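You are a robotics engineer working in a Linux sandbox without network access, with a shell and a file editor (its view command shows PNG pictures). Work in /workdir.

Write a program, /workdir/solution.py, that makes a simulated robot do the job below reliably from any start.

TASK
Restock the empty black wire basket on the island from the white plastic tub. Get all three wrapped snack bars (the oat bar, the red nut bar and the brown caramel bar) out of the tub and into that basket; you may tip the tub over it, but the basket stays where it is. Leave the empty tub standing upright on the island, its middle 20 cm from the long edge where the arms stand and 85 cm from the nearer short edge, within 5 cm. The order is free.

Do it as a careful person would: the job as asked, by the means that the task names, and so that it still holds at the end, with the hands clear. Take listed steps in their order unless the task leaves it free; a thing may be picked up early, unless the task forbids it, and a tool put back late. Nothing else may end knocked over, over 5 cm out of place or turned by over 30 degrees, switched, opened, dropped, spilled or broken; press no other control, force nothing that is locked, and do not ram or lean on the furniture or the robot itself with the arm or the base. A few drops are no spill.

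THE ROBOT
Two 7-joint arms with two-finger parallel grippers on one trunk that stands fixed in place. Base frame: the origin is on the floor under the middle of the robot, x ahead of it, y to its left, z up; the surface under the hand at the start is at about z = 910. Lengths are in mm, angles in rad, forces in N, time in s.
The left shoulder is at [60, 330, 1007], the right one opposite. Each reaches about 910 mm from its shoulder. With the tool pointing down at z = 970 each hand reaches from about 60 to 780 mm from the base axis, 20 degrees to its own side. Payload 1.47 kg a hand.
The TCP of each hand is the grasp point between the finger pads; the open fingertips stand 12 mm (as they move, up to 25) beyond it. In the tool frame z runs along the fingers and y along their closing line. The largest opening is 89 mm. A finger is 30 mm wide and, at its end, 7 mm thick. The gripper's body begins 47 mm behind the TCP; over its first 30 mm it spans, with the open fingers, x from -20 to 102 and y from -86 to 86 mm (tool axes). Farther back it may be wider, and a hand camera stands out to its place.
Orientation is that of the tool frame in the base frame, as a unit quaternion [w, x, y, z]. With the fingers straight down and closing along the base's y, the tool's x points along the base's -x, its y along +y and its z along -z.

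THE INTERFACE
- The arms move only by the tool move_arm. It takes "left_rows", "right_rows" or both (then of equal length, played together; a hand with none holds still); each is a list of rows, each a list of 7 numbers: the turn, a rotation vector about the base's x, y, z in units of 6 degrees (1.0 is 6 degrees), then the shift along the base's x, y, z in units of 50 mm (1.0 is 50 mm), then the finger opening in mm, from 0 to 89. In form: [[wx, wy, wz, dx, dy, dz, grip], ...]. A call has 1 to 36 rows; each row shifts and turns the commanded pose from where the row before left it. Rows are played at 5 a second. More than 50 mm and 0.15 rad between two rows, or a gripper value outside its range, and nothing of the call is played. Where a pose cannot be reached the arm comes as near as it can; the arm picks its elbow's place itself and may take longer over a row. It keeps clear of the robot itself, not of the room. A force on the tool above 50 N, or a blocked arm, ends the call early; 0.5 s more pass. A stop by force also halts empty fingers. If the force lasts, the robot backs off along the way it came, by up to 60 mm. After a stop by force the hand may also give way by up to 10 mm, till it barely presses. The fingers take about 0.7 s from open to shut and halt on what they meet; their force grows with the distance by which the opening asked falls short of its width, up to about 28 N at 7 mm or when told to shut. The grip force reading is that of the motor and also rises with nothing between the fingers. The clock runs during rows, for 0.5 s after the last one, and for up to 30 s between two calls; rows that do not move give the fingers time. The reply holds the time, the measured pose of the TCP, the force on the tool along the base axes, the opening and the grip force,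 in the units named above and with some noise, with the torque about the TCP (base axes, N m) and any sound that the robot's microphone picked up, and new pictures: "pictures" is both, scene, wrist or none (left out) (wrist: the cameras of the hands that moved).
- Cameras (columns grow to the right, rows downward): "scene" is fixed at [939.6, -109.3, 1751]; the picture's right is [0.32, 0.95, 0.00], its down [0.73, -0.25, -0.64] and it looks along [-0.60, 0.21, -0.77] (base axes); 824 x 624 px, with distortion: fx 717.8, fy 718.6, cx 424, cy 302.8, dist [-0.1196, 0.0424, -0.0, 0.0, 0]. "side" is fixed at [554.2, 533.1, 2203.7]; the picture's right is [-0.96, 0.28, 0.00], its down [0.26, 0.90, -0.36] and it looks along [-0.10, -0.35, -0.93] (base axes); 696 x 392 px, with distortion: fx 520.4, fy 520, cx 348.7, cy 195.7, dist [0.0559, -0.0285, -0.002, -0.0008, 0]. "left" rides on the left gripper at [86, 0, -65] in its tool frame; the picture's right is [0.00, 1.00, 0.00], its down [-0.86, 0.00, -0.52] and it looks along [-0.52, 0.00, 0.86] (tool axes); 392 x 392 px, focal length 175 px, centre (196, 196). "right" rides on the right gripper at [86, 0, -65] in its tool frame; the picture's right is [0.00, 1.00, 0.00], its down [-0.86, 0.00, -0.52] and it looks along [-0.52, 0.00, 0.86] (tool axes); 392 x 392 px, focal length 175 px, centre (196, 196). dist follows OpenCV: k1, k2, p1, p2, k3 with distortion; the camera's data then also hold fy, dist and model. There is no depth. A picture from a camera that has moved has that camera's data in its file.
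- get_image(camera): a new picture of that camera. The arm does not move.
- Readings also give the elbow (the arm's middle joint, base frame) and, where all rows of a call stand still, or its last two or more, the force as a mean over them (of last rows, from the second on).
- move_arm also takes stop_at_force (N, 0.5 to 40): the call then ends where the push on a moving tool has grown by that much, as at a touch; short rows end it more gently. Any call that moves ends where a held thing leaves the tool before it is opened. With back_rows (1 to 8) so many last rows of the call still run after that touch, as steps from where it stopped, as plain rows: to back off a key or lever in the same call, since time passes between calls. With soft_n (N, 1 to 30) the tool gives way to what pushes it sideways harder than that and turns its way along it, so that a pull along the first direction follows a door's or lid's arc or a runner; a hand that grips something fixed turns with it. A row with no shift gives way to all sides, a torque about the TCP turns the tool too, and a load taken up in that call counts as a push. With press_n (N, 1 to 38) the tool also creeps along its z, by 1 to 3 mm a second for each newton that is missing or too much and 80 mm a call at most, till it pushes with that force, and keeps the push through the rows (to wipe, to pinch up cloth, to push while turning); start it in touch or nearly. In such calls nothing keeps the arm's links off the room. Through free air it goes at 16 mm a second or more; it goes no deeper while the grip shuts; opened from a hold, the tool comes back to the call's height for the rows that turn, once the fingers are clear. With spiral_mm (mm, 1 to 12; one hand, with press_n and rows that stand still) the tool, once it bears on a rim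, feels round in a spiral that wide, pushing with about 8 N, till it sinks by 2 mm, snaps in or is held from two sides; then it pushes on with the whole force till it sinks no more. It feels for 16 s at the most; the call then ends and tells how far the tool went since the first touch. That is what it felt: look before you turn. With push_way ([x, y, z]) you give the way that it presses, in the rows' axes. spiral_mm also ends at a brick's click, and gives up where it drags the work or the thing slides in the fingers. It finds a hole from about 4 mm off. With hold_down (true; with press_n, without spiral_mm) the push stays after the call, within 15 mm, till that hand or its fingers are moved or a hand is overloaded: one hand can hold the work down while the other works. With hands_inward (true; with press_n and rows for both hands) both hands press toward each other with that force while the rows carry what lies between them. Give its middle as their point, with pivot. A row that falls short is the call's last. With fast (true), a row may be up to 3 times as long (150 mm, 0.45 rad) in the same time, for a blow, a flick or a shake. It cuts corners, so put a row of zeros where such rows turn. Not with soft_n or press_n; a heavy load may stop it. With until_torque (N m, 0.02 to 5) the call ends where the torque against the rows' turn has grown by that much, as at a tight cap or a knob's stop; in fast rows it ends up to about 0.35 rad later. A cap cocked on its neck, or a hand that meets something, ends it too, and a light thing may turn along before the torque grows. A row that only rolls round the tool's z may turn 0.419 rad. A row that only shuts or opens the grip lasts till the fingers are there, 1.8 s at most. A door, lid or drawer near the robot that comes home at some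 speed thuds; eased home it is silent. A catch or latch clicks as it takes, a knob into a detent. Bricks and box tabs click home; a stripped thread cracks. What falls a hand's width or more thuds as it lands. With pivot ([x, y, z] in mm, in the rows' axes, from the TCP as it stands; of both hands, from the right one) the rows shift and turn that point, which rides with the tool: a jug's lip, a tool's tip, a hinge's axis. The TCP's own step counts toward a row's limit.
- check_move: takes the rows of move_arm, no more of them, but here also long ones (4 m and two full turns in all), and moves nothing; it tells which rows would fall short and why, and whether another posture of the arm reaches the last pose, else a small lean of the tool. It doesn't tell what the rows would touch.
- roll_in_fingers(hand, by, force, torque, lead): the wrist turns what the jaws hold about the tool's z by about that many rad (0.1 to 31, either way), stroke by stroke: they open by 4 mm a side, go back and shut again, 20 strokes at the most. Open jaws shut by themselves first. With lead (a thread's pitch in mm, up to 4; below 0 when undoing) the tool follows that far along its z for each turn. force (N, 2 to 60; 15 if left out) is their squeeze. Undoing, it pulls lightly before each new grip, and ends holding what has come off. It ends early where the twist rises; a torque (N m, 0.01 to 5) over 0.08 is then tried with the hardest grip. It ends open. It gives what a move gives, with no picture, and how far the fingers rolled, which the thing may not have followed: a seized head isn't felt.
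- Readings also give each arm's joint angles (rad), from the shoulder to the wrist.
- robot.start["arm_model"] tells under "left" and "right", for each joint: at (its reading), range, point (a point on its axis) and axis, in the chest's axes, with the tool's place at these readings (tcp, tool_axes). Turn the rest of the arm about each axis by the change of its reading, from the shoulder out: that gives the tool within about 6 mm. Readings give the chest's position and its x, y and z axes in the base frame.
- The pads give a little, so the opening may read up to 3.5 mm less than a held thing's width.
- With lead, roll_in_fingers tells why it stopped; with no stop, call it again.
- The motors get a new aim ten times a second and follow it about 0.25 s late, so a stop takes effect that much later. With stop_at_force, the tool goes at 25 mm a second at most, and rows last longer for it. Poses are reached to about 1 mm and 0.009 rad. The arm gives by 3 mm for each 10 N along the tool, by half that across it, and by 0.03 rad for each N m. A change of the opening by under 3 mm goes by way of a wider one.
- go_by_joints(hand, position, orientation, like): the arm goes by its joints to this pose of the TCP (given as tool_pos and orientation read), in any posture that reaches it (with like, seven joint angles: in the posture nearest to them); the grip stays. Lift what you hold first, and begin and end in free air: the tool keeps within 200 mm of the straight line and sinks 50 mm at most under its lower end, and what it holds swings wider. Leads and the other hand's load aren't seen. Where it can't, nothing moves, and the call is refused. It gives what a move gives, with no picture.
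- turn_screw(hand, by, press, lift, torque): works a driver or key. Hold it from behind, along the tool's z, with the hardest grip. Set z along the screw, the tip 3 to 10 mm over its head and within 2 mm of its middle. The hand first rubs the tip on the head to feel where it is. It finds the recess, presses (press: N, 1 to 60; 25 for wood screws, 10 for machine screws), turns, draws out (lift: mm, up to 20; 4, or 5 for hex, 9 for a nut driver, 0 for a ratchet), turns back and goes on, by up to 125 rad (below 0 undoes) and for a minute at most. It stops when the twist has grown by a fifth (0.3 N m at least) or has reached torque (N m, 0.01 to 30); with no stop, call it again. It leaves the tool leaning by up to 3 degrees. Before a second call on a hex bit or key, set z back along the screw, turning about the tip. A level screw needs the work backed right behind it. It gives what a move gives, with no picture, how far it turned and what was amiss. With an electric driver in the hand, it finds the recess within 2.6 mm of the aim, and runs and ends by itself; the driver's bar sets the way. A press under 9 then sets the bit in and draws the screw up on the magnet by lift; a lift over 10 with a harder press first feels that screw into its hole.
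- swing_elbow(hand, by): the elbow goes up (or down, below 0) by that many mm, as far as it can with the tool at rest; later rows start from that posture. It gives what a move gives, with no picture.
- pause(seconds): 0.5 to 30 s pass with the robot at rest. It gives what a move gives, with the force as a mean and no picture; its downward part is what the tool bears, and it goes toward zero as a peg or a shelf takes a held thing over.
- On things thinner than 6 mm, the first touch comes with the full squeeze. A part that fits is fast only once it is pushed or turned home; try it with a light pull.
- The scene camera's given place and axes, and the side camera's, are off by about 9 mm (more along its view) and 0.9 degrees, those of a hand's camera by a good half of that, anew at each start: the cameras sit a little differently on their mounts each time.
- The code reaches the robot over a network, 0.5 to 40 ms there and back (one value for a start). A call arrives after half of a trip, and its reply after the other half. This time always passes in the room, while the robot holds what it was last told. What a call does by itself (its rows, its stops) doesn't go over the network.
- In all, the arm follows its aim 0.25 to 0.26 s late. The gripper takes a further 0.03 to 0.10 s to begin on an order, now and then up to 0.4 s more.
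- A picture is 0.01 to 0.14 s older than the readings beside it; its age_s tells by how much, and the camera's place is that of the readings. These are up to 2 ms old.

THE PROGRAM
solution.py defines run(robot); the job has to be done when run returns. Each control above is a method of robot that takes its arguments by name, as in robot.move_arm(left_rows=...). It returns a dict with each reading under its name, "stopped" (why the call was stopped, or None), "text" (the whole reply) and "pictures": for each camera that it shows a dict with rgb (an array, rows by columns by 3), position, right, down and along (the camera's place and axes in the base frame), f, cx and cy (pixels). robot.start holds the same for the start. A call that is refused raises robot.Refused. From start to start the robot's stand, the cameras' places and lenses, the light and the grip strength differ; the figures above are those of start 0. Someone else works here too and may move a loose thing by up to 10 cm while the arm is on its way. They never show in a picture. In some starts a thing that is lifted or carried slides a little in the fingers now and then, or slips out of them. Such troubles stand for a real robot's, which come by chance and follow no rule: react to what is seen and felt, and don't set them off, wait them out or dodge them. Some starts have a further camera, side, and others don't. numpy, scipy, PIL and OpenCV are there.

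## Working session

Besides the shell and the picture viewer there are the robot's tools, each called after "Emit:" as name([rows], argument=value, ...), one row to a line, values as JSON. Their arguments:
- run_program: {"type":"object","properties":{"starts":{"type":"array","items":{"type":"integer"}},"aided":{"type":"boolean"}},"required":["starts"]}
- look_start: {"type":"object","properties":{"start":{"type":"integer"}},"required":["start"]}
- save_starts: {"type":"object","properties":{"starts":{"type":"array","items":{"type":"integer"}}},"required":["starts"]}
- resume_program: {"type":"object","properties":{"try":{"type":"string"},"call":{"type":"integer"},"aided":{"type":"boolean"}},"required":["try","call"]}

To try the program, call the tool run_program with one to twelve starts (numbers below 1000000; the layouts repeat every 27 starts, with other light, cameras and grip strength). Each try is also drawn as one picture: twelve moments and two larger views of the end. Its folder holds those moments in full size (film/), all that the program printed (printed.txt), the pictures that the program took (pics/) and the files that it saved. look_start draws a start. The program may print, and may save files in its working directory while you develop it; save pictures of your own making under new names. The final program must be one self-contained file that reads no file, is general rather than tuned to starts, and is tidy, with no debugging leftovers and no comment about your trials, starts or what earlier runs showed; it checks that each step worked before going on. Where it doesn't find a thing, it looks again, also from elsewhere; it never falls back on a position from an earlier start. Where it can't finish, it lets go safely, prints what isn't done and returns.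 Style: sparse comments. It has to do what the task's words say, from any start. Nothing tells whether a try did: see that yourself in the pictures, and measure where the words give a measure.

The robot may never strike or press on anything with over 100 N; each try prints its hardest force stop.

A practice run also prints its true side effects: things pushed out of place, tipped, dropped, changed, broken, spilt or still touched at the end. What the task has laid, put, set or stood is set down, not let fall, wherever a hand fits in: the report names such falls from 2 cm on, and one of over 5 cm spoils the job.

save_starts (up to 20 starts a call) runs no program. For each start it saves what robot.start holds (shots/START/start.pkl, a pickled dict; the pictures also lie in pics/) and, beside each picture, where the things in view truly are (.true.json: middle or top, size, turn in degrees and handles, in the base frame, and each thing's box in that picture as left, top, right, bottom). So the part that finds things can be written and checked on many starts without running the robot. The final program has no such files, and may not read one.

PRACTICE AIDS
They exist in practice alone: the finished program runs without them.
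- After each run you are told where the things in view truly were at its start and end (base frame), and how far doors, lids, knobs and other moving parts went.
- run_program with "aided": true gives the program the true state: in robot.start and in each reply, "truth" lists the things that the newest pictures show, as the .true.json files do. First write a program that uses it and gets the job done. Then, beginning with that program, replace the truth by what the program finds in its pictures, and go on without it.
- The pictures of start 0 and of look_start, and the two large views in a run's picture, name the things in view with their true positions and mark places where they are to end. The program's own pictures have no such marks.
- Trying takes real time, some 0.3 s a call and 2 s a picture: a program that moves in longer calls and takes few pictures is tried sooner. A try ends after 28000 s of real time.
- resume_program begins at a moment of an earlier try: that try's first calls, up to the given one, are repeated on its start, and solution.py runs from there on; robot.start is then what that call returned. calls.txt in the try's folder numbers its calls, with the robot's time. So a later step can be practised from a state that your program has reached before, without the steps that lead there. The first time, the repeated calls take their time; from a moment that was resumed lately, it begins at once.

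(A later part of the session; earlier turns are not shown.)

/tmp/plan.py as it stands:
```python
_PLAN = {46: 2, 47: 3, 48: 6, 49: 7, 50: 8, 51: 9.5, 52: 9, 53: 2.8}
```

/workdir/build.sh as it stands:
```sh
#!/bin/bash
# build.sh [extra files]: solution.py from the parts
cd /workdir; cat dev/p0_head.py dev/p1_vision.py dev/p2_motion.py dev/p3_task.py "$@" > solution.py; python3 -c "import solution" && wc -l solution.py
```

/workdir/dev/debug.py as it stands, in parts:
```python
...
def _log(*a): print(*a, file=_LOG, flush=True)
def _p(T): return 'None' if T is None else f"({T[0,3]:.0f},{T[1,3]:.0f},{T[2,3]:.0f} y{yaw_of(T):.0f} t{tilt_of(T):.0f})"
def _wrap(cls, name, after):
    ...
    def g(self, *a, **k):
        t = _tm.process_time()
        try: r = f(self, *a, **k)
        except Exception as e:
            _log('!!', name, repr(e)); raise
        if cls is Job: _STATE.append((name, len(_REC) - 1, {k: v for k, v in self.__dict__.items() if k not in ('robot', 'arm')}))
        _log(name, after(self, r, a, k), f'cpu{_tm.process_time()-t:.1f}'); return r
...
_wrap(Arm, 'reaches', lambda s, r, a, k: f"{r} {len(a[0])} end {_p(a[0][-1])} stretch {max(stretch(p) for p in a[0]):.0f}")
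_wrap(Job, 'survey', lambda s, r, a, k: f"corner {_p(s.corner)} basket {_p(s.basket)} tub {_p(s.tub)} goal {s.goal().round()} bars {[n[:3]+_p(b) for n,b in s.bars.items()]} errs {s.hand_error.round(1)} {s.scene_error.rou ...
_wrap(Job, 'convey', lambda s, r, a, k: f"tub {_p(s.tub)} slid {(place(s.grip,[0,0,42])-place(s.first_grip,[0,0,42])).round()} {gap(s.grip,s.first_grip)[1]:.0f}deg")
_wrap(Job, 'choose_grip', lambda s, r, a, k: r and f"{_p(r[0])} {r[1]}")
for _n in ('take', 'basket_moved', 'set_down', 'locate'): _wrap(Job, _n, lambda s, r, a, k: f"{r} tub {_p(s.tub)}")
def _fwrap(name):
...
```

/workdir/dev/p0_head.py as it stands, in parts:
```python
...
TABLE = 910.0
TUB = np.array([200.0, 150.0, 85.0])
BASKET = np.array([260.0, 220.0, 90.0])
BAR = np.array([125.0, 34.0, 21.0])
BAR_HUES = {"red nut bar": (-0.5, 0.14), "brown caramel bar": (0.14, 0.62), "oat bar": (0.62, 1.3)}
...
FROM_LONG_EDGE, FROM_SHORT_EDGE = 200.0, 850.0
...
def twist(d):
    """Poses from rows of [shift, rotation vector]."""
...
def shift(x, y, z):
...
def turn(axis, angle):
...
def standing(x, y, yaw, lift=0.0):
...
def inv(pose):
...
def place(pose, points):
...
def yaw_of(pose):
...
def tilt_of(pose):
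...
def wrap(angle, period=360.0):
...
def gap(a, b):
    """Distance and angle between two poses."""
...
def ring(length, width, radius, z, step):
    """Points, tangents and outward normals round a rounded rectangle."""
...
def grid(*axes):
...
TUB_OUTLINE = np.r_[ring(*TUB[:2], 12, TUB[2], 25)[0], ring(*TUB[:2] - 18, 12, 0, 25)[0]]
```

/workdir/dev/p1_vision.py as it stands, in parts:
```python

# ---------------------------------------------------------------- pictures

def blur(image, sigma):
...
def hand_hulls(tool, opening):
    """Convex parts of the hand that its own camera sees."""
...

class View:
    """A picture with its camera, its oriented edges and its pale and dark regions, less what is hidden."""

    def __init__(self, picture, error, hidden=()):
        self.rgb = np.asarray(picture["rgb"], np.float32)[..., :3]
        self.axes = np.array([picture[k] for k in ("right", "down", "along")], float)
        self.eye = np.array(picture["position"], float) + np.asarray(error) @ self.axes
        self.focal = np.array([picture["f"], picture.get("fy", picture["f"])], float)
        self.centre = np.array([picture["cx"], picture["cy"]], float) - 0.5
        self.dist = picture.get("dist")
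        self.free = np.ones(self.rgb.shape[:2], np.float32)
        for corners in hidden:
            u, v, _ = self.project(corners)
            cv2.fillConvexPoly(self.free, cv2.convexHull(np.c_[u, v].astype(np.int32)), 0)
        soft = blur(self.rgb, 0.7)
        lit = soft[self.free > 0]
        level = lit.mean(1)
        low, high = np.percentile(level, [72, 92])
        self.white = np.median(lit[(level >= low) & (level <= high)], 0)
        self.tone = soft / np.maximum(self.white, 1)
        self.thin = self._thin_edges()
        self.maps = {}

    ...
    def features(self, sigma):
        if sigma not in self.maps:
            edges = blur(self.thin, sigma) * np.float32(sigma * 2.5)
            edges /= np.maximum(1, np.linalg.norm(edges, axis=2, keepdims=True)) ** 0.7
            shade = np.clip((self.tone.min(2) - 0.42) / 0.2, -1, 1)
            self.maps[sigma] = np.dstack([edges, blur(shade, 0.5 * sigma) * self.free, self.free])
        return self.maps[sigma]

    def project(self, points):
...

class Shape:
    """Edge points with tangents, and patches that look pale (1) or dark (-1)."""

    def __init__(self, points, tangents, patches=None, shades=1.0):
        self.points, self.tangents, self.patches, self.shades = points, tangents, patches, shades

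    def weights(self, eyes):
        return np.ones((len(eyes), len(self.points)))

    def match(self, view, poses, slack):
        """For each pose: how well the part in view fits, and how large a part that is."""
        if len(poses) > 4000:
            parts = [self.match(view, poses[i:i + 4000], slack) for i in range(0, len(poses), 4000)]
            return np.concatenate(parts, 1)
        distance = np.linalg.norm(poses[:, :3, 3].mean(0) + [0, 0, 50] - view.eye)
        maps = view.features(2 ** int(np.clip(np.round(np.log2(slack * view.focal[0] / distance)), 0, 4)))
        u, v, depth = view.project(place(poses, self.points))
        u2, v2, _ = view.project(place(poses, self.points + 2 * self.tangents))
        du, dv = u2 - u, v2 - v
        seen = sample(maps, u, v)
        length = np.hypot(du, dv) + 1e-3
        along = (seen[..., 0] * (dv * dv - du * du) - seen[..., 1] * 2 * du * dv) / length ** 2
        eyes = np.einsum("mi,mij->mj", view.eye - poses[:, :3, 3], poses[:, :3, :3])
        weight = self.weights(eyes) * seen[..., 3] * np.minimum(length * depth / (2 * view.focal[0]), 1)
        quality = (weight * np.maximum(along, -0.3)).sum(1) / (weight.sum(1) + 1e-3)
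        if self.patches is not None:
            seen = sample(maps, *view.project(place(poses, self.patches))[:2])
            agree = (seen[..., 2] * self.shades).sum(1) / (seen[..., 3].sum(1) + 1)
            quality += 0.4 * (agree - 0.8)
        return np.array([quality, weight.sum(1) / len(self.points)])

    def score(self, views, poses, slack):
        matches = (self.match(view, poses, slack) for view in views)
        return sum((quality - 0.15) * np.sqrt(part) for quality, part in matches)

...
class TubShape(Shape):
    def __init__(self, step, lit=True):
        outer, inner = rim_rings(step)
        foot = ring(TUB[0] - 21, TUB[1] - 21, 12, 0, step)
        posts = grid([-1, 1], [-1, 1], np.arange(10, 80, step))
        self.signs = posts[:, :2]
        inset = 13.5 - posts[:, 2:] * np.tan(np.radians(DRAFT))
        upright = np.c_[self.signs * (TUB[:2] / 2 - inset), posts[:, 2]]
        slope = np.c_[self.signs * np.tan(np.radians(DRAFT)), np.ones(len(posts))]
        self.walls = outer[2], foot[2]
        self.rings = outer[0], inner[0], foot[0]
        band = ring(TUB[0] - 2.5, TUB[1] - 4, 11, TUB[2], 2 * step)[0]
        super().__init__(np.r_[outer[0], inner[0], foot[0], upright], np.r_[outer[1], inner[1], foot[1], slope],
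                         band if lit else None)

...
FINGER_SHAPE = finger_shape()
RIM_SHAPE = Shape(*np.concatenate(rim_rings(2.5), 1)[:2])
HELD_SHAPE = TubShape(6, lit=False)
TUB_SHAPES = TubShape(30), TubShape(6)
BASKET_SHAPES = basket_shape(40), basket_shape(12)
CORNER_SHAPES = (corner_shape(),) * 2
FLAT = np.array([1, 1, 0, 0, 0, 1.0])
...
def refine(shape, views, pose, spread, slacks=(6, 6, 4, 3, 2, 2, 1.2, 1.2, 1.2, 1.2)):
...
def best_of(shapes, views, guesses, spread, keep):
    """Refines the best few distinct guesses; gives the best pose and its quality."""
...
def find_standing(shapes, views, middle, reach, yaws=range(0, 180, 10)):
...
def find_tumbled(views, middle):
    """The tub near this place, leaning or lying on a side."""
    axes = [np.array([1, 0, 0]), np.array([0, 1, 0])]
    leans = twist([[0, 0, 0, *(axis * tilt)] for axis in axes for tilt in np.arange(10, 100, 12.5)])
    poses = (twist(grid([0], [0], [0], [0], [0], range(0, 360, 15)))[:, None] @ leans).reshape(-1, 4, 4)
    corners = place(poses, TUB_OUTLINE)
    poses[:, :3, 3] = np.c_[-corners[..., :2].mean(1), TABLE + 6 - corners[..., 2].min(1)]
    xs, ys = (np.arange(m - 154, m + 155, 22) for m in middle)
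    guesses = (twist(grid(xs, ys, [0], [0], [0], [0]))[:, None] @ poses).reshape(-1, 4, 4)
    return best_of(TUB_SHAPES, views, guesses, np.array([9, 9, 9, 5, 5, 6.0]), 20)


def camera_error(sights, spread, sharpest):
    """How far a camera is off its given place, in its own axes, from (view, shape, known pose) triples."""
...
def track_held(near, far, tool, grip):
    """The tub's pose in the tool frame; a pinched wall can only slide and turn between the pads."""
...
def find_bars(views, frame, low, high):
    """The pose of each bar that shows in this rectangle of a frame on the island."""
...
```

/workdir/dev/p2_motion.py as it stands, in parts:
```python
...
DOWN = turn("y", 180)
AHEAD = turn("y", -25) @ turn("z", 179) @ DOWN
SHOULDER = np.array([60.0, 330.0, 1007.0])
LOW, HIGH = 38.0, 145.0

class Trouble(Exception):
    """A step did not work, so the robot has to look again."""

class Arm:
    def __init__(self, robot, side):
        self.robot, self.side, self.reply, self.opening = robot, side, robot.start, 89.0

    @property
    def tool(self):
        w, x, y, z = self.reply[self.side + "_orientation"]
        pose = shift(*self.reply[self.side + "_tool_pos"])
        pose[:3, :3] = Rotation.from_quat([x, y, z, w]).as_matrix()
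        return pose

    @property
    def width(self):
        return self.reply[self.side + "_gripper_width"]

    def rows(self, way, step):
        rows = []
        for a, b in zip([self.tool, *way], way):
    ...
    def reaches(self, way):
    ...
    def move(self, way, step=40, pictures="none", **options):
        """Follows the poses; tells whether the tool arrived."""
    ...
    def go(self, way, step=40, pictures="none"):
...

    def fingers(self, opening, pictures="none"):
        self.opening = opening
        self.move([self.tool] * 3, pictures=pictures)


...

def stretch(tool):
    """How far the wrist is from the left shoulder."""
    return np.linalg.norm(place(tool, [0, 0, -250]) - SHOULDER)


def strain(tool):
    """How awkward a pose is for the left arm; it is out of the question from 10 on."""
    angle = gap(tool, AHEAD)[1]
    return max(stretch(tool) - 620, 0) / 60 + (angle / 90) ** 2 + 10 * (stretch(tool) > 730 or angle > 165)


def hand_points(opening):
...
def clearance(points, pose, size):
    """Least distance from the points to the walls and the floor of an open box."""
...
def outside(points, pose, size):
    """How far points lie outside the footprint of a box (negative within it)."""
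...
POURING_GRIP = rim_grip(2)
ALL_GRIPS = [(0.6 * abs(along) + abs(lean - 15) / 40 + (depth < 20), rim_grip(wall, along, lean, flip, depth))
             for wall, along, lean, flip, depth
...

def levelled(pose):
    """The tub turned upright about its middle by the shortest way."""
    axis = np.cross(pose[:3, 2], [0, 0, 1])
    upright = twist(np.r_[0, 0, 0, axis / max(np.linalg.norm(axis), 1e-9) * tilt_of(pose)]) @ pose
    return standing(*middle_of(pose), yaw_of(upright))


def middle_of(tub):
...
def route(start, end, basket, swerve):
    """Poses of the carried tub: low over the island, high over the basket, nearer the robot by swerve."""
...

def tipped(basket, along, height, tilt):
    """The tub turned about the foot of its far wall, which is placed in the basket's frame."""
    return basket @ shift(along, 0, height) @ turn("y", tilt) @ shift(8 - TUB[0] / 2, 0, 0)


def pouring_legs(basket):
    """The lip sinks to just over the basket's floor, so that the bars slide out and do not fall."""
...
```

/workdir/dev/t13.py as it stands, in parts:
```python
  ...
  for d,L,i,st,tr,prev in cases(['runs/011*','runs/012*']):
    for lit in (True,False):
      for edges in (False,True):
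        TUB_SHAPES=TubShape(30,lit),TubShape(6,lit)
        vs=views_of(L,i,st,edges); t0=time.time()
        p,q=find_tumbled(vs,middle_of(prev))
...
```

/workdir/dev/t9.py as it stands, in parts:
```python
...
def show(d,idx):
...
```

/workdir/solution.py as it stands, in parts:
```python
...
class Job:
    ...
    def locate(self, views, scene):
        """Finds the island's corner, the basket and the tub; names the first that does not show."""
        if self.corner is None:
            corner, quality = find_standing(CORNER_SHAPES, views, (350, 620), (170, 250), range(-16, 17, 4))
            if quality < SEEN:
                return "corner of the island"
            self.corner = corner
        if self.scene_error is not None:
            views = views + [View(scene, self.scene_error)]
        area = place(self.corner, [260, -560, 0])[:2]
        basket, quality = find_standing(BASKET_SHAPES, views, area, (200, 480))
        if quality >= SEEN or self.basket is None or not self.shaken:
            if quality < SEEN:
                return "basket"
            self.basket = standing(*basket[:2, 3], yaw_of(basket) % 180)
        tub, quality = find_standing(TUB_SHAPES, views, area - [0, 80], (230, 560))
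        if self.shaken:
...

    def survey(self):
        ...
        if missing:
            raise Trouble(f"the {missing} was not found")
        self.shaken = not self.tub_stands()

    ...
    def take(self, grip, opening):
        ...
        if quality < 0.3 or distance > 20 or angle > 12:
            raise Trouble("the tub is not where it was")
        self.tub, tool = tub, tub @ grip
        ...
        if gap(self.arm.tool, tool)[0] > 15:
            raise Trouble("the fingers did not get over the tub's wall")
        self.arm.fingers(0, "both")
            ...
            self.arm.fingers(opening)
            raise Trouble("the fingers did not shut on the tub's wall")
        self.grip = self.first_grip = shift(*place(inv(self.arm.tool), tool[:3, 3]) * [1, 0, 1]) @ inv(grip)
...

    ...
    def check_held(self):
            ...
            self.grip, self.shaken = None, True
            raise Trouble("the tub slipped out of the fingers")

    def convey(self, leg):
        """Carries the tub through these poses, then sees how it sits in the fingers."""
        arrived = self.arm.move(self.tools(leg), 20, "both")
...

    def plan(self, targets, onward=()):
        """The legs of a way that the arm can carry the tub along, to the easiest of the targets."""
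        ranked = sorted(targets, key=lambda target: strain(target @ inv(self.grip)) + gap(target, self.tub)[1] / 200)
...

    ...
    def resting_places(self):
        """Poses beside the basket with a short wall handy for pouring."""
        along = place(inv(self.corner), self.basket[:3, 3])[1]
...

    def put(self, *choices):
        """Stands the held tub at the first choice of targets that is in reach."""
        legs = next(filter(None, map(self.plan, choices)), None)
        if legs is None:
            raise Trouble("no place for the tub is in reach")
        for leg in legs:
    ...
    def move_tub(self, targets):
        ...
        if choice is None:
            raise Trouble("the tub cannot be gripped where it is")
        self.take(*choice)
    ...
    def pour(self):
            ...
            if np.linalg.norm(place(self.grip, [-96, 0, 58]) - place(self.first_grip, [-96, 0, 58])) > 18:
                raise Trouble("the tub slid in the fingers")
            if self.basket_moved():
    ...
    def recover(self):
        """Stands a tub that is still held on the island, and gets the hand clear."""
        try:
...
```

```bash
cd /workdir; python3 - <<'EOF'
s=open('dev/p1_vision.py').read()
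s=s.replace('''            shade = np.clip((self.tone.min(2) - 0.42) / 0.2, -1, 1)
            self.maps[sigma] = np.dstack([edges, blur(shade, 0.5 * sigma) * self.free, self.free])
''','''            paleness = blur(np.minimum(self.tone.min(2), 0.65), 0.5 * sigma)
            self.maps[sigma] = np.dstack([edges, paleness, self.free])
''')
s=s.replace('''    """Edge points with tangents, and patches that look pale (1) or dark (-1)."""

    def __init__(self, points, tangents, patches=None, shades=1.0):
        self.points, self.tangents, self.patches, self.shades = points, tangents, patches, shades
''','''    """Edge points with tangents, and patches that look paler (1) or darker (-1) than a level."""

    def __init__(self, points, tangents, patches=None, shades=1.0, level=0.42):
        self.points, self.tangents = points, tangents
        self.patches, self.shades, self.level = patches, shades, level
''')
s=s.replace('''            agree = (seen[..., 2] * self.shades).sum(1) / (seen[..., 3].sum(1) + 1)
''','''            shade = np.clip(2.2 * (seen[..., 2] / self.level - 1), -1, 1)
            agree = (shade * self.shades * seen[..., 3]).sum(1) / (seen[..., 3].sum(1) + 1)
''')
s=s.replace("def __init__(self, step, lit=True):","def __init__(self, step, patches=None, level=0.42):")
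s=s.replace('''        band = ring(TUB[0] - 2.5, TUB[1] - 4, 11, TUB[2], 2 * step)[0]
''','').replace("                         band if lit else None)","                         patches, 1.0, level)")
s=s.replace('''HELD_SHAPE = TubShape(6, lit=False)
TUB_SHAPES = TubShape(30), TubShape(6)
''','''HELD_SHAPE = TubShape(6)
TUB_SHAPES = [TubShape(step, ring(TUB[0] - 2.5, TUB[1] - 4, 11, TUB[2], 2 * step)[0]) for step in (30, 6)]
TUMBLED_SHAPES = [TubShape(step, grid([-78, -26, 26, 78], [-54, 0, 54], [12, 73]), 0.2) for step in (30, 6)]
''')
s=s.replace("return best_of(TUB_SHAPES, views, guesses, np.array([9","return best_of(TUMBLED_SHAPES, views, guesses, np.array([9")
s=s.replace("(quality - 0.15) * np.sqrt(part)","(quality - CHANCE) * np.sqrt(part)").replace("class Shape:","CHANCE = 0.15\n\n\nclass Shape:")
open('dev/p1_vision.py','w').write(s)
t=open('dev/t13.py').read()
t=t.replace("for lit in (True,False):","for CHANCE in (.15,.3):").replace("        TUB_SHAPES=TubShape(30,lit),TubShape(6,lit)\n","        TUB_SHAPES=TUMBLED_SHAPES;lit=CHANCE\n")
open('dev/t13.py','w').write(t)
EOF
python3 dev/t13.py
```

```text
43 0.15 False err 8.0 0 q 0.73 s 0.87 coarse 1.77 | true q 0.73 s 0.82 coarse 1.84 4
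43 0.15 True err 8.0 0 q 0.73 s 0.87 coarse 1.77 | true q 0.72 s 0.78 coarse 1.83 4
43 0.3 False err 8.0 0 q 0.73 s 0.51 coarse 1.42 | true q 0.74 s 0.51 coarse 1.42 5
43 0.3 True err 8.0 0 q 0.73 s 0.51 coarse 1.42 | true q 0.73 s 0.51 coarse 1.42 5
44 0.15 False err 9.0 0 q 0.80 s 0.92 coarse 1.71 | true q 0.80 s 0.91 coarse 1.71 5
44 0.15 True err 9.0 0 q 0.80 s 0.92 coarse 1.71 | true q 0.79 s 0.90 coarse 1.71 5
44 0.3 False err 9.0 0 q 0.80 s 0.60 coarse 1.40 | true q 0.80 s 0.60 coarse 1.40 4
44 0.3 True err 9.0 0 q 0.80 s 0.60 coarse 1.40 | true q 0.80 s 0.60 coarse 1.40 4
46 0.15 False err 4.0 -1 q 0.84 s 1.43 coarse 2.56 | true q 0.84 s 1.43 coarse 2.56 4
46 0.15 True err 4.0 -1 q 0.84 s 1.43 coarse 2.56 | true q 0.84 s 1.43 coarse 2.56 4
46 0.3 False err 4.0 -1 q 0.84 s 1.02 coarse 2.15 | true q 0.84 s 1.02 coarse 2.15 5
46 0.3 True err 4.0 -1 q 0.84 s 1.02 coarse 2.15 | true q 0.84 s 1.02 coarse 2.15 5
49 0.15 False err 8.0 3 q 0.62 s 0.47 coarse 0.94 | true q 0.61 s 0.46 coarse 0.98 4
49 0.15 True err 7.0 0 q 0.60 s 0.47 coarse 0.97 | true q 0.60 s 0.47 coarse 0.97 4
49 0.3 False err 8.0 3 q 0.62 s 0.22 coarse 0.67 | true q 0.60 s 0.21 coarse 0.71 5
49 0.3 True err 7.0 0 q 0.60 s 0.21 coarse 0.71 | true q 0.60 s 0.21 coarse 0.71 5
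49 0.15 False err 7.0 0 q 0.59 s 0.46 coarse 0.93 | true q 0.59 s 0.45 coarse 0.91 5
49 0.15 True err 7.0 0 q 0.60 s 0.45 coarse 0.93 | true q 0.59 s 0.46 coarse 0.93 4
49 0.3 False err 210.0 13 q 0.65 s 0.41 coarse 0.71 | true q 0.60 s 0.19 coarse 0.67 5
49 0.3 True err 7.0 0 q 0.60 s 0.18 coarse 0.67 | true q 0.59 s 0.19 coarse 0.66 5
51 0.15 False err 2.0 -1 q 0.82 s 0.89 coarse 1.72 | true q 0.82 s 0.89 coarse 1.72 5
51 0.15 True err 2.0 -1 q 0.82 s 0.89 coarse 1.72 | true q 0.82 s 0.89 coarse 1.72 4
51 0.3 False err 2.0 -1 q 0.82 s 0.57 coarse 1.40 | true q 0.82 s 0.57 coarse 1.40 4
51 0.3 True err 2.0 -1 q 0.82 s 0.57 coarse 1.40 | true q 0.82 s 0.57 coarse 1.40 4
53 0.15 False err 2.0 -1 q 0.80 s 1.34 coarse 2.65 | true q 0.80 s 1.34 coarse 2.65 4
53 0.15 True err 2.0 -1 q 0.80 s 1.34 coarse 2.63 | true q 0.80 s 1.34 coarse 2.63 4
53 0.3 False err 2.0 -1 q 0.80 s 0.93 coarse 2.24 | true q 0.80 s 0.93 coarse 2.24 5
53 0.3 True err 2.0 -1 q 0.80 s 0.93 coarse 2.22 | true q 0.79 s 0.93 coarse 2.22 5
```

```bash
cd /workdir; python3 - <<'EOF'
s=open('dev/p1_vision.py').read()
s=s.replace("CHANCE = 0.15\n\n\n","").replace("(quality - CHANCE)","(quality - 0.15)")
s=s.replace('''class View:
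    """A picture''','''def edge_hulls(corner):
    """Strips over the island's edges, which could pass for those of a tub."""
    strips = [grid([-7, 7], [y, y - 150], [0]) for y in range(0, -1200, -150)]
    strips += [grid([x, x + 150], [-7, 7], [0]) for x in range(0, 600, 150)]
    return [place(corner, strip) for strip in strips]


class View:
    """A picture''')
s=s.replace('''            u, v, _ = self.project(corners)
            cv2.fillConvexPoly(self.free, cv2.convexHull(np.c_[u, v].astype(np.int32)), 0)
''','''            u, v, depth = self.project(corners)
            if depth.min() > 5:
                cv2.fillConvexPoly(self.free, cv2.convexHull(np.c_[u, v].astype(np.int32)), 0)
''')
open('dev/p1_vision.py','w').write(s)

m=open('dev/p2_motion.py').read()
m=m.replace("LOW, HIGH = 38.0, 145.0","LOW, HIGH = 38.0, 150.0")
m=m.replace('''def stretch(tool):
    """How far the wrist is from the left shoulder."""
    return np.linalg.norm(place(tool, [0, 0, -250]) - SHOULDER)
''','''def stretch(tool):
    """How far the wrist is from the left shoulder."""
    return np.linalg.norm(place(tool, WRIST) - SHOULDER)
''')
m=m.replace("SHOULDER = np.array([60.0, 330.0, 1007.0])","SHOULDER, WRIST = np.array([60.0, 330.0, 1007.0]), np.array([0, 0, -250.0])")
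m=m.replace('''    angle = gap(tool, AHEAD)[1]
    return max(stretch(tool) - 620, 0) / 60 + (angle / 90) ** 2 + 10 * (stretch(tool) > 730 or angle > 165)
''','''    reach, angle = stretch(tool), gap(tool, AHEAD)[1]
    possible = 290 < reach < 730 and angle < 160 and place(tool, WRIST)[2] > TABLE + 125
    return max(reach - 620, 0) / 60 + (angle / 90) ** 2 + (0 if possible else 10)
''')
m=m.replace('''    def fingers(self''','''    def go_by_joints(self, pose, like):
        x, y, z, w = Rotation.from_matrix(pose[:3, :3]).as_quat().tolist()
        self.reply = self.robot.go_by_joints(hand=self.side, position=pose[:3, 3].tolist(),
                                             orientation=[w, x, y, z], like=like)

    def lower(self, depth, force):
        """Sinks till something is touched; tells whether it was."""
        self.move([shift(0, 0, -depth) @ self.tool], 5, stop_at_force=force)
        return bool(self.reply["stopped"])

    def withdraw(self):
        back = self.tool @ shift(0, 0, -85)
        self.move([back, shift(0, 0, np.clip(TABLE + 220 - back[2, 3], 20, 70)) @ back], 30)

    def fingers(self''')
m=m.replace('''    @property
    def width(self):''','''    @property
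    def joints(self):
        return [float(angle) for angle in self.reply[self.side + "_joint angles"]]

    @property
    def width(self):''')
m=m.replace('''

def levelled(pose):''','''BAR_GRIPS = [(abs(along) / 40 + abs(lean - 10) / 30,
              shift(along, 0, BAR[2] + 6) @ turn("z", flip) @ DOWN @ turn("y", lean))
             for along, lean, flip in itertools.product((0, -22, 22, -42, 42), (0, 20, -20), (0, 180))]


def levelled(pose):''')
m=m.replace('''def tipped(''','''def legs_of(way):
    """Cuts a way for a look at the tub: after lifting, before it passes over the basket and now and then."""
    heights = np.array([place(pose, TUB_OUTLINE)[:, 2].min() - TABLE for pose in way])
    top = int(np.argmax(heights > HIGH - 1)) + 1
    rest = np.linspace(top, len(way), int(np.ceil((len(way) - top) / 11)) + 1).round().astype(int)
    cuts = sorted({0, 1, *rest})
    return [way[a:b] for a, b in zip(cuts, cuts[1:])]


def tipped(''')
open('dev/p2_motion.py','w').write(m)
EOF
cat > dev/p3_task.py <<'EOF'


# ---------------------------------------------------------------- what the robot knows of the island

LOOKOUTS = np.array([[470, 320, 1210], [500, 60, 1190], [430, -140, 1200]])
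OTHER_LOOKOUTS = [np.array([[440, 480, 1290], [440, 250, 1310], [400, -20, 1270]]),
                  np.array([[560, 400, 1240], [400, 160, 1230], [400, -200, 1150]])]
SEEN = 0.5
STRIP = 470.0


class Island:
    def __init__(self, robot, arm):
        self.robot, self.arm = robot, arm
        self.hand_error = self.scene_error = self.posture = None
        self.corner = self.basket = self.tub = None
        self.bars, self.shaken = {}, False

    def picture(self, camera):
        pictures = self.arm.reply.get("pictures") or {}
        return (pictures if camera in pictures else self.robot.get_image(camera=camera)["pictures"])[camera]

    def hand_view(self, error=0):
        return View(self.picture("left"), self.hand_error + error, hand_hulls(self.arm.tool, self.arm.width))

    def scene_view(self, error=0, hidden=()):
        body = [grid([-42, 42], [-52, 52], [-280, -50]), grid([0, 102], [-25, 25], [-95, -47])]
        return View(self.picture("scene"), self.scene_error + error,
                    [*hidden, *(place(self.arm.tool, part) for part in body)])

    def scan(self, lookouts):
        """Views from above the work area, and a picture of the scene with the arm out of the way."""
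        self.arm.opening, shots = 89, []
        for spot in lookouts if self.arm.tool[1, 3] > lookouts[1, 1] else lookouts[::-1]:
            pose, leftmost = shift(*spot) @ AHEAD, spot[1] == lookouts[0, 1]
            if not self.arm.move([pose], pictures="both" if leftmost else "wrist"):
                self.arm.go_by_joints(pose, self.posture)
            self.posture = self.posture or self.arm.joints
            shots.append((self.picture("left"), self.arm.tool, self.arm.width))
            if leftmost:
                scene = self.picture("scene")
        if self.scene_error is None:
            fingers = [(View(picture, np.zeros(3)), FINGER_SHAPE, tool) for picture, tool, _ in shots]
            self.hand_error = camera_error(fingers, np.array([5, 5, 9.0]), 0.6)
        edges = edge_hulls(self.corner) if self.shaken else []
        views = [View(picture, self.hand_error, hand_hulls(tool, width) + edges) for picture, tool, width in shots]
        return views, View(scene, np.zeros(3) if self.scene_error is None else self.scene_error, edges)

    def locate(self, views, scene):
        """Finds the island's corner, the basket and the tub; names the first that does not show."""
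        if self.corner is None:
            corner, quality = find_standing(CORNER_SHAPES, views, (350, 620), (170, 250), range(-16, 17, 4))
            if quality < SEEN:
                return "corner of the island"
            self.corner = corner
        if self.scene_error is not None:
            views = views + [scene]
        area = place(self.corner, [260, -560, 0])[:2]
        basket, quality = find_standing(BASKET_SHAPES, views, area, (200, 480))
        if quality < (0.25 if self.shaken else SEEN):
            return "basket"
        self.basket = standing(*basket[:2, 3], yaw_of(basket) % 180)
        tub, quality = find_standing(TUB_SHAPES, views, area - [0, 80], (230, 560))
        if self.shaken:
            fallen, fit = find_tumbled(views, middle_of(self.tub))
            if fit > quality and (tilt_of(fallen) > 6 or fallen[2, 3] > TABLE + 12):
                tub, quality = fallen, fit
        if quality < SEEN:
            return "tub"
        self.tub = tub
        if self.scene_error is None:
            known = [(TUB_SHAPES[1], tub), (BASKET_SHAPES[1], self.basket), (CORNER_SHAPES[1], self.corner)]
            self.scene_error = camera_error([(scene, *sight) for sight in known], np.full(3, 15.0), 1.5)
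        return None

    def survey(self):
        """Finds everything anew, from further places where something does not show."""
        self.bars, found = {}, False
        for lookouts in [LOOKOUTS, *OTHER_LOOKOUTS]:
            views, scene = self.scan(lookouts)
            missing = self.locate(views, scene)
            if missing is None:
                self.bars, found = {**self.bars_seen(views), **self.bars}, True
                if len(self.bars) == len(BAR_HUES) or not self.tub_stands():
                    break
        if not found:
            raise NotFound(f"the {missing} was not found")
        self.shaken = not self.tub_stands()

    def bars_seen(self, views):
        return find_bars(views, self.corner, (12, -FROM_SHORT_EDGE - 250), (STRIP, -12))

    def confirm_tub(self):
        """Fits the tub again from close by; tells whether it is still there."""
        views = [self.hand_view(), self.scene_view()]
        if self.tub_stands():
            yaws = yaw_of(self.tub) + np.arange(-80, 90, 10)
            tub, quality = find_standing(TUB_SHAPES, views, self.tub[:2, 3], (112, 112), yaws)
            tub = refine(TUB_SHAPES[1], views[:1], tub, FLAT * [3, 3, 0, 0, 0, 1.5])
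        else:
            tub = refine(TUMBLED_SHAPES[1], views, self.tub, np.array([4, 4, 4, 2, 2, 2.0]))
            quality = TUMBLED_SHAPES[1].quality(views, tub)
        distance, angle = gap(tub, self.tub)
        if quality < 0.35 or distance > 20 or angle > 12:
            return False
        self.tub = tub
        return True

    def basket_moved(self):
        view = self.scene_view(hidden=[place(self.tub, TUB_OUTLINE * 1.05)])
        yaws = yaw_of(self.basket) + np.arange(-30, 31, 10)
        basket, quality = find_standing(BASKET_SHAPES, [view], self.basket[:2, 3], (112, 112), yaws)
        better = quality > max(BASKET_SHAPES[1].quality([view], self.basket) + 0.15, SEEN)
        if better and gap(basket, self.basket)[0] > 15:
            self.basket = basket
            return True
        return False

    def tub_stands(self):
        on_island = tilt_of(self.tub) < 6 and self.tub[2, 3] < TABLE + 12
        return on_island and outside(self.tub[:3, 3], self.basket, BASKET) > 0

    def goal(self):
        return place(self.corner, [FROM_LONG_EDGE, -FROM_SHORT_EDGE, 0])[:2]

    def tub_at_goal(self):
        return self.tub_stands() and np.linalg.norm(self.tub[:2, 3] - self.goal()) < 25

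    def bars_in(self, pose, size):
        return [name for name, bar in self.bars.items() if outside(bar[:3, 3], pose, size) < 0]

    def stray_bars(self):
        housed = self.bars_in(self.tub, TUB) + self.bars_in(self.basket, BASKET)
        return [name for name in self.bars if name not in housed]

    def has_room(self, tool, opening, bars=()):
        """Whether the hand keeps clear of the island, what stands at its back, the tub, the basket and these bars."""
        points = place(tool, hand_points(opening))
        low = points[points[:, 2] < TABLE + BAR[2] + 4]
        return (points[:, 2].min() > TABLE + 2 and place(inv(self.corner), points)[:, 0].max() < STRIP + 20
                and clearance(points, self.tub, TUB) > 5 and clearance(points, self.basket, BASKET) > 5
                and all((outside(low, bar, BAR) > 3).all() for bar in bars))

    def stands_at(self, spots, bars):
        """Poses for the tub at these spots that keep clear of the basket and of these bars."""
        poses = [standing(*spot, yaw) for spot in spots for yaw in range(0, 360, 15)]
        return [pose for pose in poses if outside(place(pose, TUB_OUTLINE), self.basket, BASKET).min() > 30
                and all(outside(bar[:3, 3], pose, TUB) > 65 for bar in bars)]


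# ---------------------------------------------------------------- the job

class Job:
    def __init__(self, robot):
        self.robot, self.arm = robot, Arm(robot, "left")
        self.island = Island(robot, self.arm)
        self.grip = self.first_grip = self.view_errors = None
        self.strays, self.poured = [], False

    def goal_poses(self):
        return self.island.stands_at([self.island.goal()], self.strays)

    def resting_poses(self):
        """Poses beside the basket with a short wall handy for pouring."""
        corner = self.island.corner
        along = place(inv(corner), self.island.basket[:3, 3])[1]
        spots = [place(corner, [x, along - y, 0])[:2] for x in (190, 270) for y in (290, 370, 450, 530)]
        return [pose for pose in self.island.stands_at(spots, self.strays) if abs(wrap(yaw_of(pose) - 60, 180)) < 35]

    def approach(self, tool):
        hover = tool @ shift(0, 0, -80)
        above = hover.copy()
        above[2, 3] = max(hover[2, 3], place(self.island.tub, TUB_OUTLINE)[:, 2].max() + 50, TABLE + 135)
        return [above, hover]

    def choose_grip(self, grips, targets):
        """The easiest grip on the tub that has room, is in reach and suits one of the targets."""
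        tub, options = self.island.tub, []
        for cost, grip in grips:
            cost += strain(tub @ grip)
            if cost < 10 and targets:
                options.append((cost + min(strain(target @ grip) for target in targets), grip))
        lifted, tries = route(tub, tub, self.island.basket, 0)[0], 0
        for cost, grip in sorted(options, key=lambda option: option[0]):
            if cost >= 10 or tries > 25:
                break
            opening = next((w for w in (50, 32, 20) if self.island.has_room(tub @ grip, w)), None)
            if opening:
                tries += 1
                if self.arm.reaches(self.approach(tub @ grip) + [tub @ grip, lifted @ grip]):
                    return grip, opening
        return None

    def take(self, grip, opening):
        """Pinches the tub's wall, and sets both cameras to what they see of the held tub."""
        arm, island = self.arm, self.island
        arm.opening = opening
        arm.go(self.approach(island.tub @ grip), pictures="both")
        if not island.confirm_tub():
            raise Trouble("the tub is not where it was")
        tool = island.tub @ grip
        arm.move([tool @ shift(0, 0, -65), tool], 15, stop_at_force=6)
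        if gap(arm.tool, tool)[0] > 15:
            island.shaken = True
            raise Trouble("the fingers did not get over the tub's wall")
        arm.fingers(0, "both")
        if not 1.2 < arm.width < 8:
            arm.fingers(opening)
            raise Trouble("the fingers did not shut on the tub's wall")
        self.grip = self.first_grip = shift(*place(inv(arm.tool), tool[:3, 3]) * [1, 0, 1]) @ inv(grip)
        island.tub = arm.tool @ self.grip
        self.view_errors = (camera_error([(island.hand_view(), RIM_SHAPE, island.tub)], np.array([2, 2, 3.0]), 0.7),
                            camera_error([(island.scene_view(), HELD_SHAPE, island.tub)], np.array([8, 8, 5.0]), 1.5))

    def check_held(self):
        self.island.tub = self.arm.tool @ self.grip
        if self.arm.width < 1.2:
            self.grip, self.island.shaken = None, True
            raise Trouble("the tub slipped out of the fingers")

    def convey(self, leg):
        """Carries the tub through these poses, then sees how it sits in the fingers."""
        arm, island = self.arm, self.island
        arrived = arm.move([pose @ inv(self.grip) for pose in leg], 20, "both")
        self.check_held()
        near, far = island.hand_view(self.view_errors[0]), island.scene_view(self.view_errors[1])
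        self.grip = track_held(near, far, arm.tool, self.grip)
        island.tub = arm.tool @ self.grip
        if not arrived:
            raise Trouble(f"the tub did not get there ({arm.reply['stopped'] or 'out of reach'})")

    def plan(self, targets, onward=()):
        """The legs of a way that the arm can carry the tub along, to the easiest of the targets."""
        tub, hold = self.island.tub, inv(self.grip)
        ranked = sorted(targets, key=lambda target: strain(target @ hold) + gap(target, tub)[1] / 200)
        for target, swerve in itertools.product(ranked[:6], (0, 35, 70)):
            way = route(tub, target, self.island.basket, swerve)
            if self.arm.reaches([pose @ hold for pose in [*way, *onward]]):
                legs = legs_of(way)
                return legs[1:] if len(legs) > 1 and gap(way[0], tub)[0] < 10 else legs
        return None

    def put(self, *choices):
        """Stands the held tub at the first choice of targets that is in reach."""
        legs = next(filter(None, map(self.plan, choices)), None)
        if legs is None:
            raise Trouble("no place for the tub is in reach")
        for leg in legs:
            self.convey(leg)
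        tub, end = self.island.tub, legs[-1][-1]
        if np.linalg.norm(tub[:2, 3] - end[:2, 3]) > 12 or tilt_of(tub) > 6:
            self.convey([end])
        self.set_down()

    def set_down(self):
        def height():
            return place(self.island.tub, TUB_OUTLINE)[:, 2].min() - TABLE
        for force in (3, 5, 8):
            touched = self.arm.lower(max(height(), 0) + 25, force)
            self.check_held()
            if touched and height() < 15:
                break
        self.island.shaken = not self.island.tub_stands()
        self.arm.fingers(45)
        self.grip = None
        self.arm.withdraw()

    def move_tub(self, targets=()):
        resting = self.resting_poses()
        choice = self.choose_grip(TUB_GRIPS, targets) or self.choose_grip(TUB_GRIPS, resting)
        if choice is None:
            raise Trouble("the tub cannot be gripped where it is")
        self.take(*choice)
        self.put(targets, resting)

    def bring_over_basket(self):
        island, legs = self.island, []
        for _ in range(12):
            legs = legs or self.plan([tipped(island.basket, 0, HIGH, 0)],
                                     [leg[-1] for leg in pouring_legs(island.basket)])
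            if legs is None:
                break
            self.convey(legs.pop(0))
            if gap(inv(self.grip), inv(self.first_grip))[0] > 18:
                raise Trouble("the tub slid in the fingers")
            if island.basket_moved():
                legs = []
            elif not legs:
                return
        raise Trouble("the tub cannot be brought over the basket")

    def pour(self):
        island = self.island
        island.tub = min(island.tub, island.tub @ turn("z", 180), key=lambda tub: strain(tub @ POURING_GRIP))
        choice = self.choose_grip([(0, POURING_GRIP)], [tipped(island.basket, 0, HIGH, 0)])
        if choice is None:
            self.move_tub()
            return
        self.take(*choice)
        self.bring_over_basket()
        for leg in pouring_legs(island.basket):
            self.convey(leg)
            self.poured = self.poured or tilt_of(island.tub) > 105
        self.put(self.goal_poses(), self.resting_poses())

    def bar_grip(self, name):
        """A grip on a bar that lies on the island, with its opening and the tool's pose in the basket."""
        island, bar = self.island, self.island.bars[name]
        others = [other for other in island.bars.values() if other is not bar]
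        beds = [island.basket @ twist([x, y, 5, 0, 0, yaw]) for yaw in range(0, 360, 90)
                for x, y in ([(0, -45), (0, 0), (0, 45)] if yaw % 180 == 0 else [(-60, 0), (0, 0), (60, 0)])]
        spine = grid(range(-60, 61, 20), [0], [0])
        crowding = [sum((outside(place(bed, spine), other, BAR) < 22).any() for other in others) for bed in beds]
        for _, grip in sorted(BAR_GRIPS, key=lambda option: option[0] + strain(bar @ option[1])):
            opening = next((w for w in (62, 48) if island.has_room(bar @ grip, w, others)), None)
            if opening is None or strain(bar @ grip) >= 10:
                continue
            order = np.argsort([2 * count + strain(bed @ grip) for count, bed in zip(crowding, beds)])
            laid = next((beds[k] @ grip for k in order if island.has_room(beds[k] @ grip, 48)), None)
            way = [bar @ grip, shift(0, 0, HIGH - 15) @ bar @ grip]
            if laid is not None and self.arm.reaches(way + [shift(0, 0, HIGH - 20) @ laid, laid]):
                return grip, opening, laid
        return None

    def fetch_bar(self):
        """Lays a bar that has fallen on the island into the basket."""
        arm, island = self.arm, self.island
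        choices = ((name, self.bar_grip(name)) for name in island.stray_bars())
        name, choice = next((pair for pair in choices if pair[1]), (None, None))
        if choice is None:
            self.part_bars()
            return
        (grip, arm.opening, laid), bar = choice, island.bars[name]
        arm.go(self.approach(bar @ grip), pictures="wrist")
        seen = island.bars_seen([island.hand_view()]).get(name)
        if seen is None or gap(seen, bar)[0] > 25:
            raise Trouble(f"the {name} is not where it was")
        tool = standing(*seen[:2, 3], yaw_of(bar) + wrap(yaw_of(seen) - yaw_of(bar), 180)) @ grip
        arm.move([tool @ shift(0, 0, -50), tool], 15, stop_at_force=6)
        for width in (BAR[1] - 6, BAR[2] - 6) if gap(arm.tool, tool)[0] < 10 else ():
            arm.fingers(width)
            if arm.width > width + 1.5:
                break
        else:
            raise Trouble(f"the fingers did not shut on the {name}")
        if arm.move([shift(0, 0, HIGH - 15) @ arm.tool, shift(0, 0, HIGH - 20) @ laid], 25):
            arm.move([shift(0, 0, 55) @ laid], 20)
        if arm.width > width + 1.5:
            arm.lower(arm.tool[2, 3] - TABLE - BAR[2], 3)
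        arm.fingers(48)
        arm.withdraw()

    def part_bars(self):
        """Pushes one of some bars that lie too close for the fingers out of their row."""
        island, options = self.island, []
        for name, way, (_, grip) in itertools.product(island.stray_bars(), (-1, 1), BAR_GRIPS[:6]):
            bar = island.bars[name]
            start, end, nose = (bar @ shift(way * x, 0, 3) @ grip for x in (-88, -15, 115))
            others = [other for other in island.bars.values() if other is not bar]
            if all(island.has_room(tool, 0, others) for tool in (start, end, nose)):
                options.append((strain(start) + strain(nose), start, end))
        for cost, start, end in sorted(options, key=lambda option: option[0]):
            if cost < 10 and self.arm.reaches(self.approach(start) + [start, end]):
                self.arm.opening = 0
                self.arm.go(self.approach(start))
                if self.arm.move([start], 15, stop_at_force=5):
                    self.arm.move([end], 10, stop_at_force=8)
                self.arm.withdraw()
                return
        raise Trouble("the bars on the island cannot be gripped")

    def recover(self):
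        """Stands a tub that is still held on the island, and gets the hand clear."""
        steps = [lambda: self.put(self.resting_poses(), self.goal_poses()), self.set_down]
        for step in steps:
            if self.grip is not None:
                try:
                    step()
                except (Trouble, self.robot.Refused) as trouble:
                    print(trouble)
        if self.arm.tool[2, 3] < TABLE + 180 or self.arm.opening < 89 and self.island.shaken:
            self.arm.withdraw()

    def next_step(self):
        island = self.island
        self.strays = [island.bars[name] for name in island.stray_bars()] if island.tub_stands() else []
        if not island.tub_stands():
            return lambda: self.move_tub(self.goal_poses() if self.poured else ())
        if island.bars_in(island.tub, TUB) or not self.poured and len(island.bars) < len(BAR_HUES):
            return self.pour
        if self.strays:
            return self.fetch_bar
        if not island.tub_at_goal():
            return lambda: self.move_tub(self.goal_poses())
        return None

    def undone(self):
        island = self.island
        done = island.bars_in(island.basket, BASKET) if island.tub_stands() else []
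        left = [f"the {name} is not seen in the basket" for name in BAR_HUES if name not in done]
        return left + ([] if island.tub_at_goal() else ["the tub does not stand at its place"])

    def work(self, rounds=12):
        Arm(self.robot, "right").move([shift(270, -480, 1260) @ DOWN])
        self.arm.move([shift(380, 250, 1240) @ turn("z", 90) @ DOWN])
        undone = ["the job could not be checked"]
        for left in range(rounds, -1, -1):
            try:
                self.island.survey()
                undone, step = self.undone(), self.next_step()
                if step is None or left == 0:
                    break
                step()
            except NotFound as trouble:
                return [str(trouble), *undone]
            except (Trouble, self.robot.Refused) as trouble:
                print(trouble)
                self.recover()
        return undone


def run(robot):
    undone = Job(robot).work()
    print("Not done: " + "; ".join(undone) if undone else "The bars are in the basket and the tub stands at its place.")
EOF
python3 - <<'EOF'
m=open('/workdir/dev/p2_motion.py').read()
m=m.replace("ALL_GRIPS","TUB_GRIPS").replace('''class Arm:''','''class NotFound(Exception):
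    """A thing does not show from any lookout."""


class Arm:''')
open('/workdir/dev/p2_motion.py','w').write(m)
d=open('/workdir/dev/debug.py').read()
d=d.replace("if cls is Job: _STATE.append((name, len(_REC) - 1, {k: v for k, v in self.__dict__.items() if k not in ('robot', 'arm')}))","if cls is not Arm: _STATE.append((name, len(_REC) - 1, {k: v for k, v in {**getattr(self, 'island', self).__dict__, **self.__dict__}.items() if k not in ('robot', 'arm', 'island')}))")
d=d.replace("_wrap(Job, 'survey'","_wrap(Island, 'survey'").replace('''f"tub {_p(s.tub)} slid''','''f"tub {_p(s.island.tub)} slid''')
d=d.replace("""for _n in ('take', 'basket_moved', 'set_down', 'locate'): _wrap(Job, _n, lambda s, r, a, k: f"{r} tub {_p(s.tub)}")""","""for _n in ('take', 'set_down', 'fetch_bar', 'part_bars'): _wrap(Job, _n, lambda s, r, a, k: f"{r} tub {_p(s.island.tub)}")
for _n in ('basket_moved', 'locate', 'confirm_tub'): _wrap(Island, _n, lambda s, r, a, k: f"{r} tub {_p(s.tub)}")
_wrap(Arm, 'go_by_joints', lambda s, r, a, k: (_REC.append(s.reply), _p(s.tool), s.joints)[1:])""")
open('/workdir/dev/debug.py','w').write(d)
EOF
cat > dev/inject.py <<'EOF'

import os as _os, re as _re
def _setup(robot):
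    m = _re.search(r'start(\d+)', _os.getcwd()); at = _PLAN.get(int(m.group(1))) if m else None
    if not at: return
    def drop(self, back=0):
        self.arm.fingers(50)
        if back: self.arm.move([self.arm.tool @ shift(0, 0, -back)], 30)
        self.arm.fingers(50); self.arm.fingers(0, 'both'); _log('INJECTED', at)
        self.check_held()
    count = [0]; f = Job.convey; done = [False]
    if at[0] == 'leg':
        def convey(self, leg):
            count[0] += 1
            if count[0] == int(at[1]):
                n = max(1, int(round(len(leg) * ((at[1] % 1) or 1))))
                self.arm.move([p @ inv(self.grip) for p in leg[:n]], 20); drop(self, 55)
            return f(self, leg)
        Job.convey = convey
    if at[0] in ('pose', 'spill', 'stand'):
        g = Job.bring_over_basket
        def bring(self):
            if done[0]: return g(self)
            done[0] = True; B = self.island.basket
            if at[0] == 'stand':
                self.put([standing(B[0, 3] + at[1], B[1, 3] + at[2], at[3])]); _log('INJECTED', at); raise Trouble('injected move')
            if at[0] == 'spill':
                P = shift(at[1], at[2], -5) @ B; self.convey([shift(0, 0, 40) @ self.island.tub, tipped(P, 0, 60, 0)])
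                for leg in pouring_legs(P)[1:at[3]]: self.convey(leg)
                self.convey([tipped(P, -90, 100, 112), tipped(P, -20, 90, 45), tipped(P, 0, 90, 0)]); _log('INJECTED', at)
                self.poured = True; self.strays = [P @ shift(40, y, 0) for y in (-40, 0, 40)]
                self.put(self.goal_poses(), self.resting_poses()); raise Trouble('injected spill')
            g(self)
            for leg in pouring_legs(B)[:at[1]]: self.convey(leg)
            T = self.island.tub; c = shift(*place(T, [0, 0, 42]))
            self.arm.move([c @ twist(at[2]) @ inv(c) @ T @ inv(self.grip)], 20); drop(self, 55)
        Job.bring_over_basket = bring
    if at[0] == 'wrong':
        h = Job.next_step
        def step(self):
            r = h(self)
            if not done[0]:
                done[0] = True; setattr(self.island, at[1], shift(at[2], at[3], 0) @ getattr(self.island, at[1])); _log('INJECTED', at)
            return r
        Job.next_step = step
EOF
echo "_PLAN = {54: ('leg',7), 55: ('leg',6), 56: ('spill',-40,-270,4), 57: ('wrong','basket',-40,60), 58: ('wrong','tub',-50,-50), 59: ('stand',60,-350,100)}" > /tmp/plan.py; ./build.sh dev/debug.py dev/inject.py /tmp/plan.py
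```

```text
1122 solution.py
```

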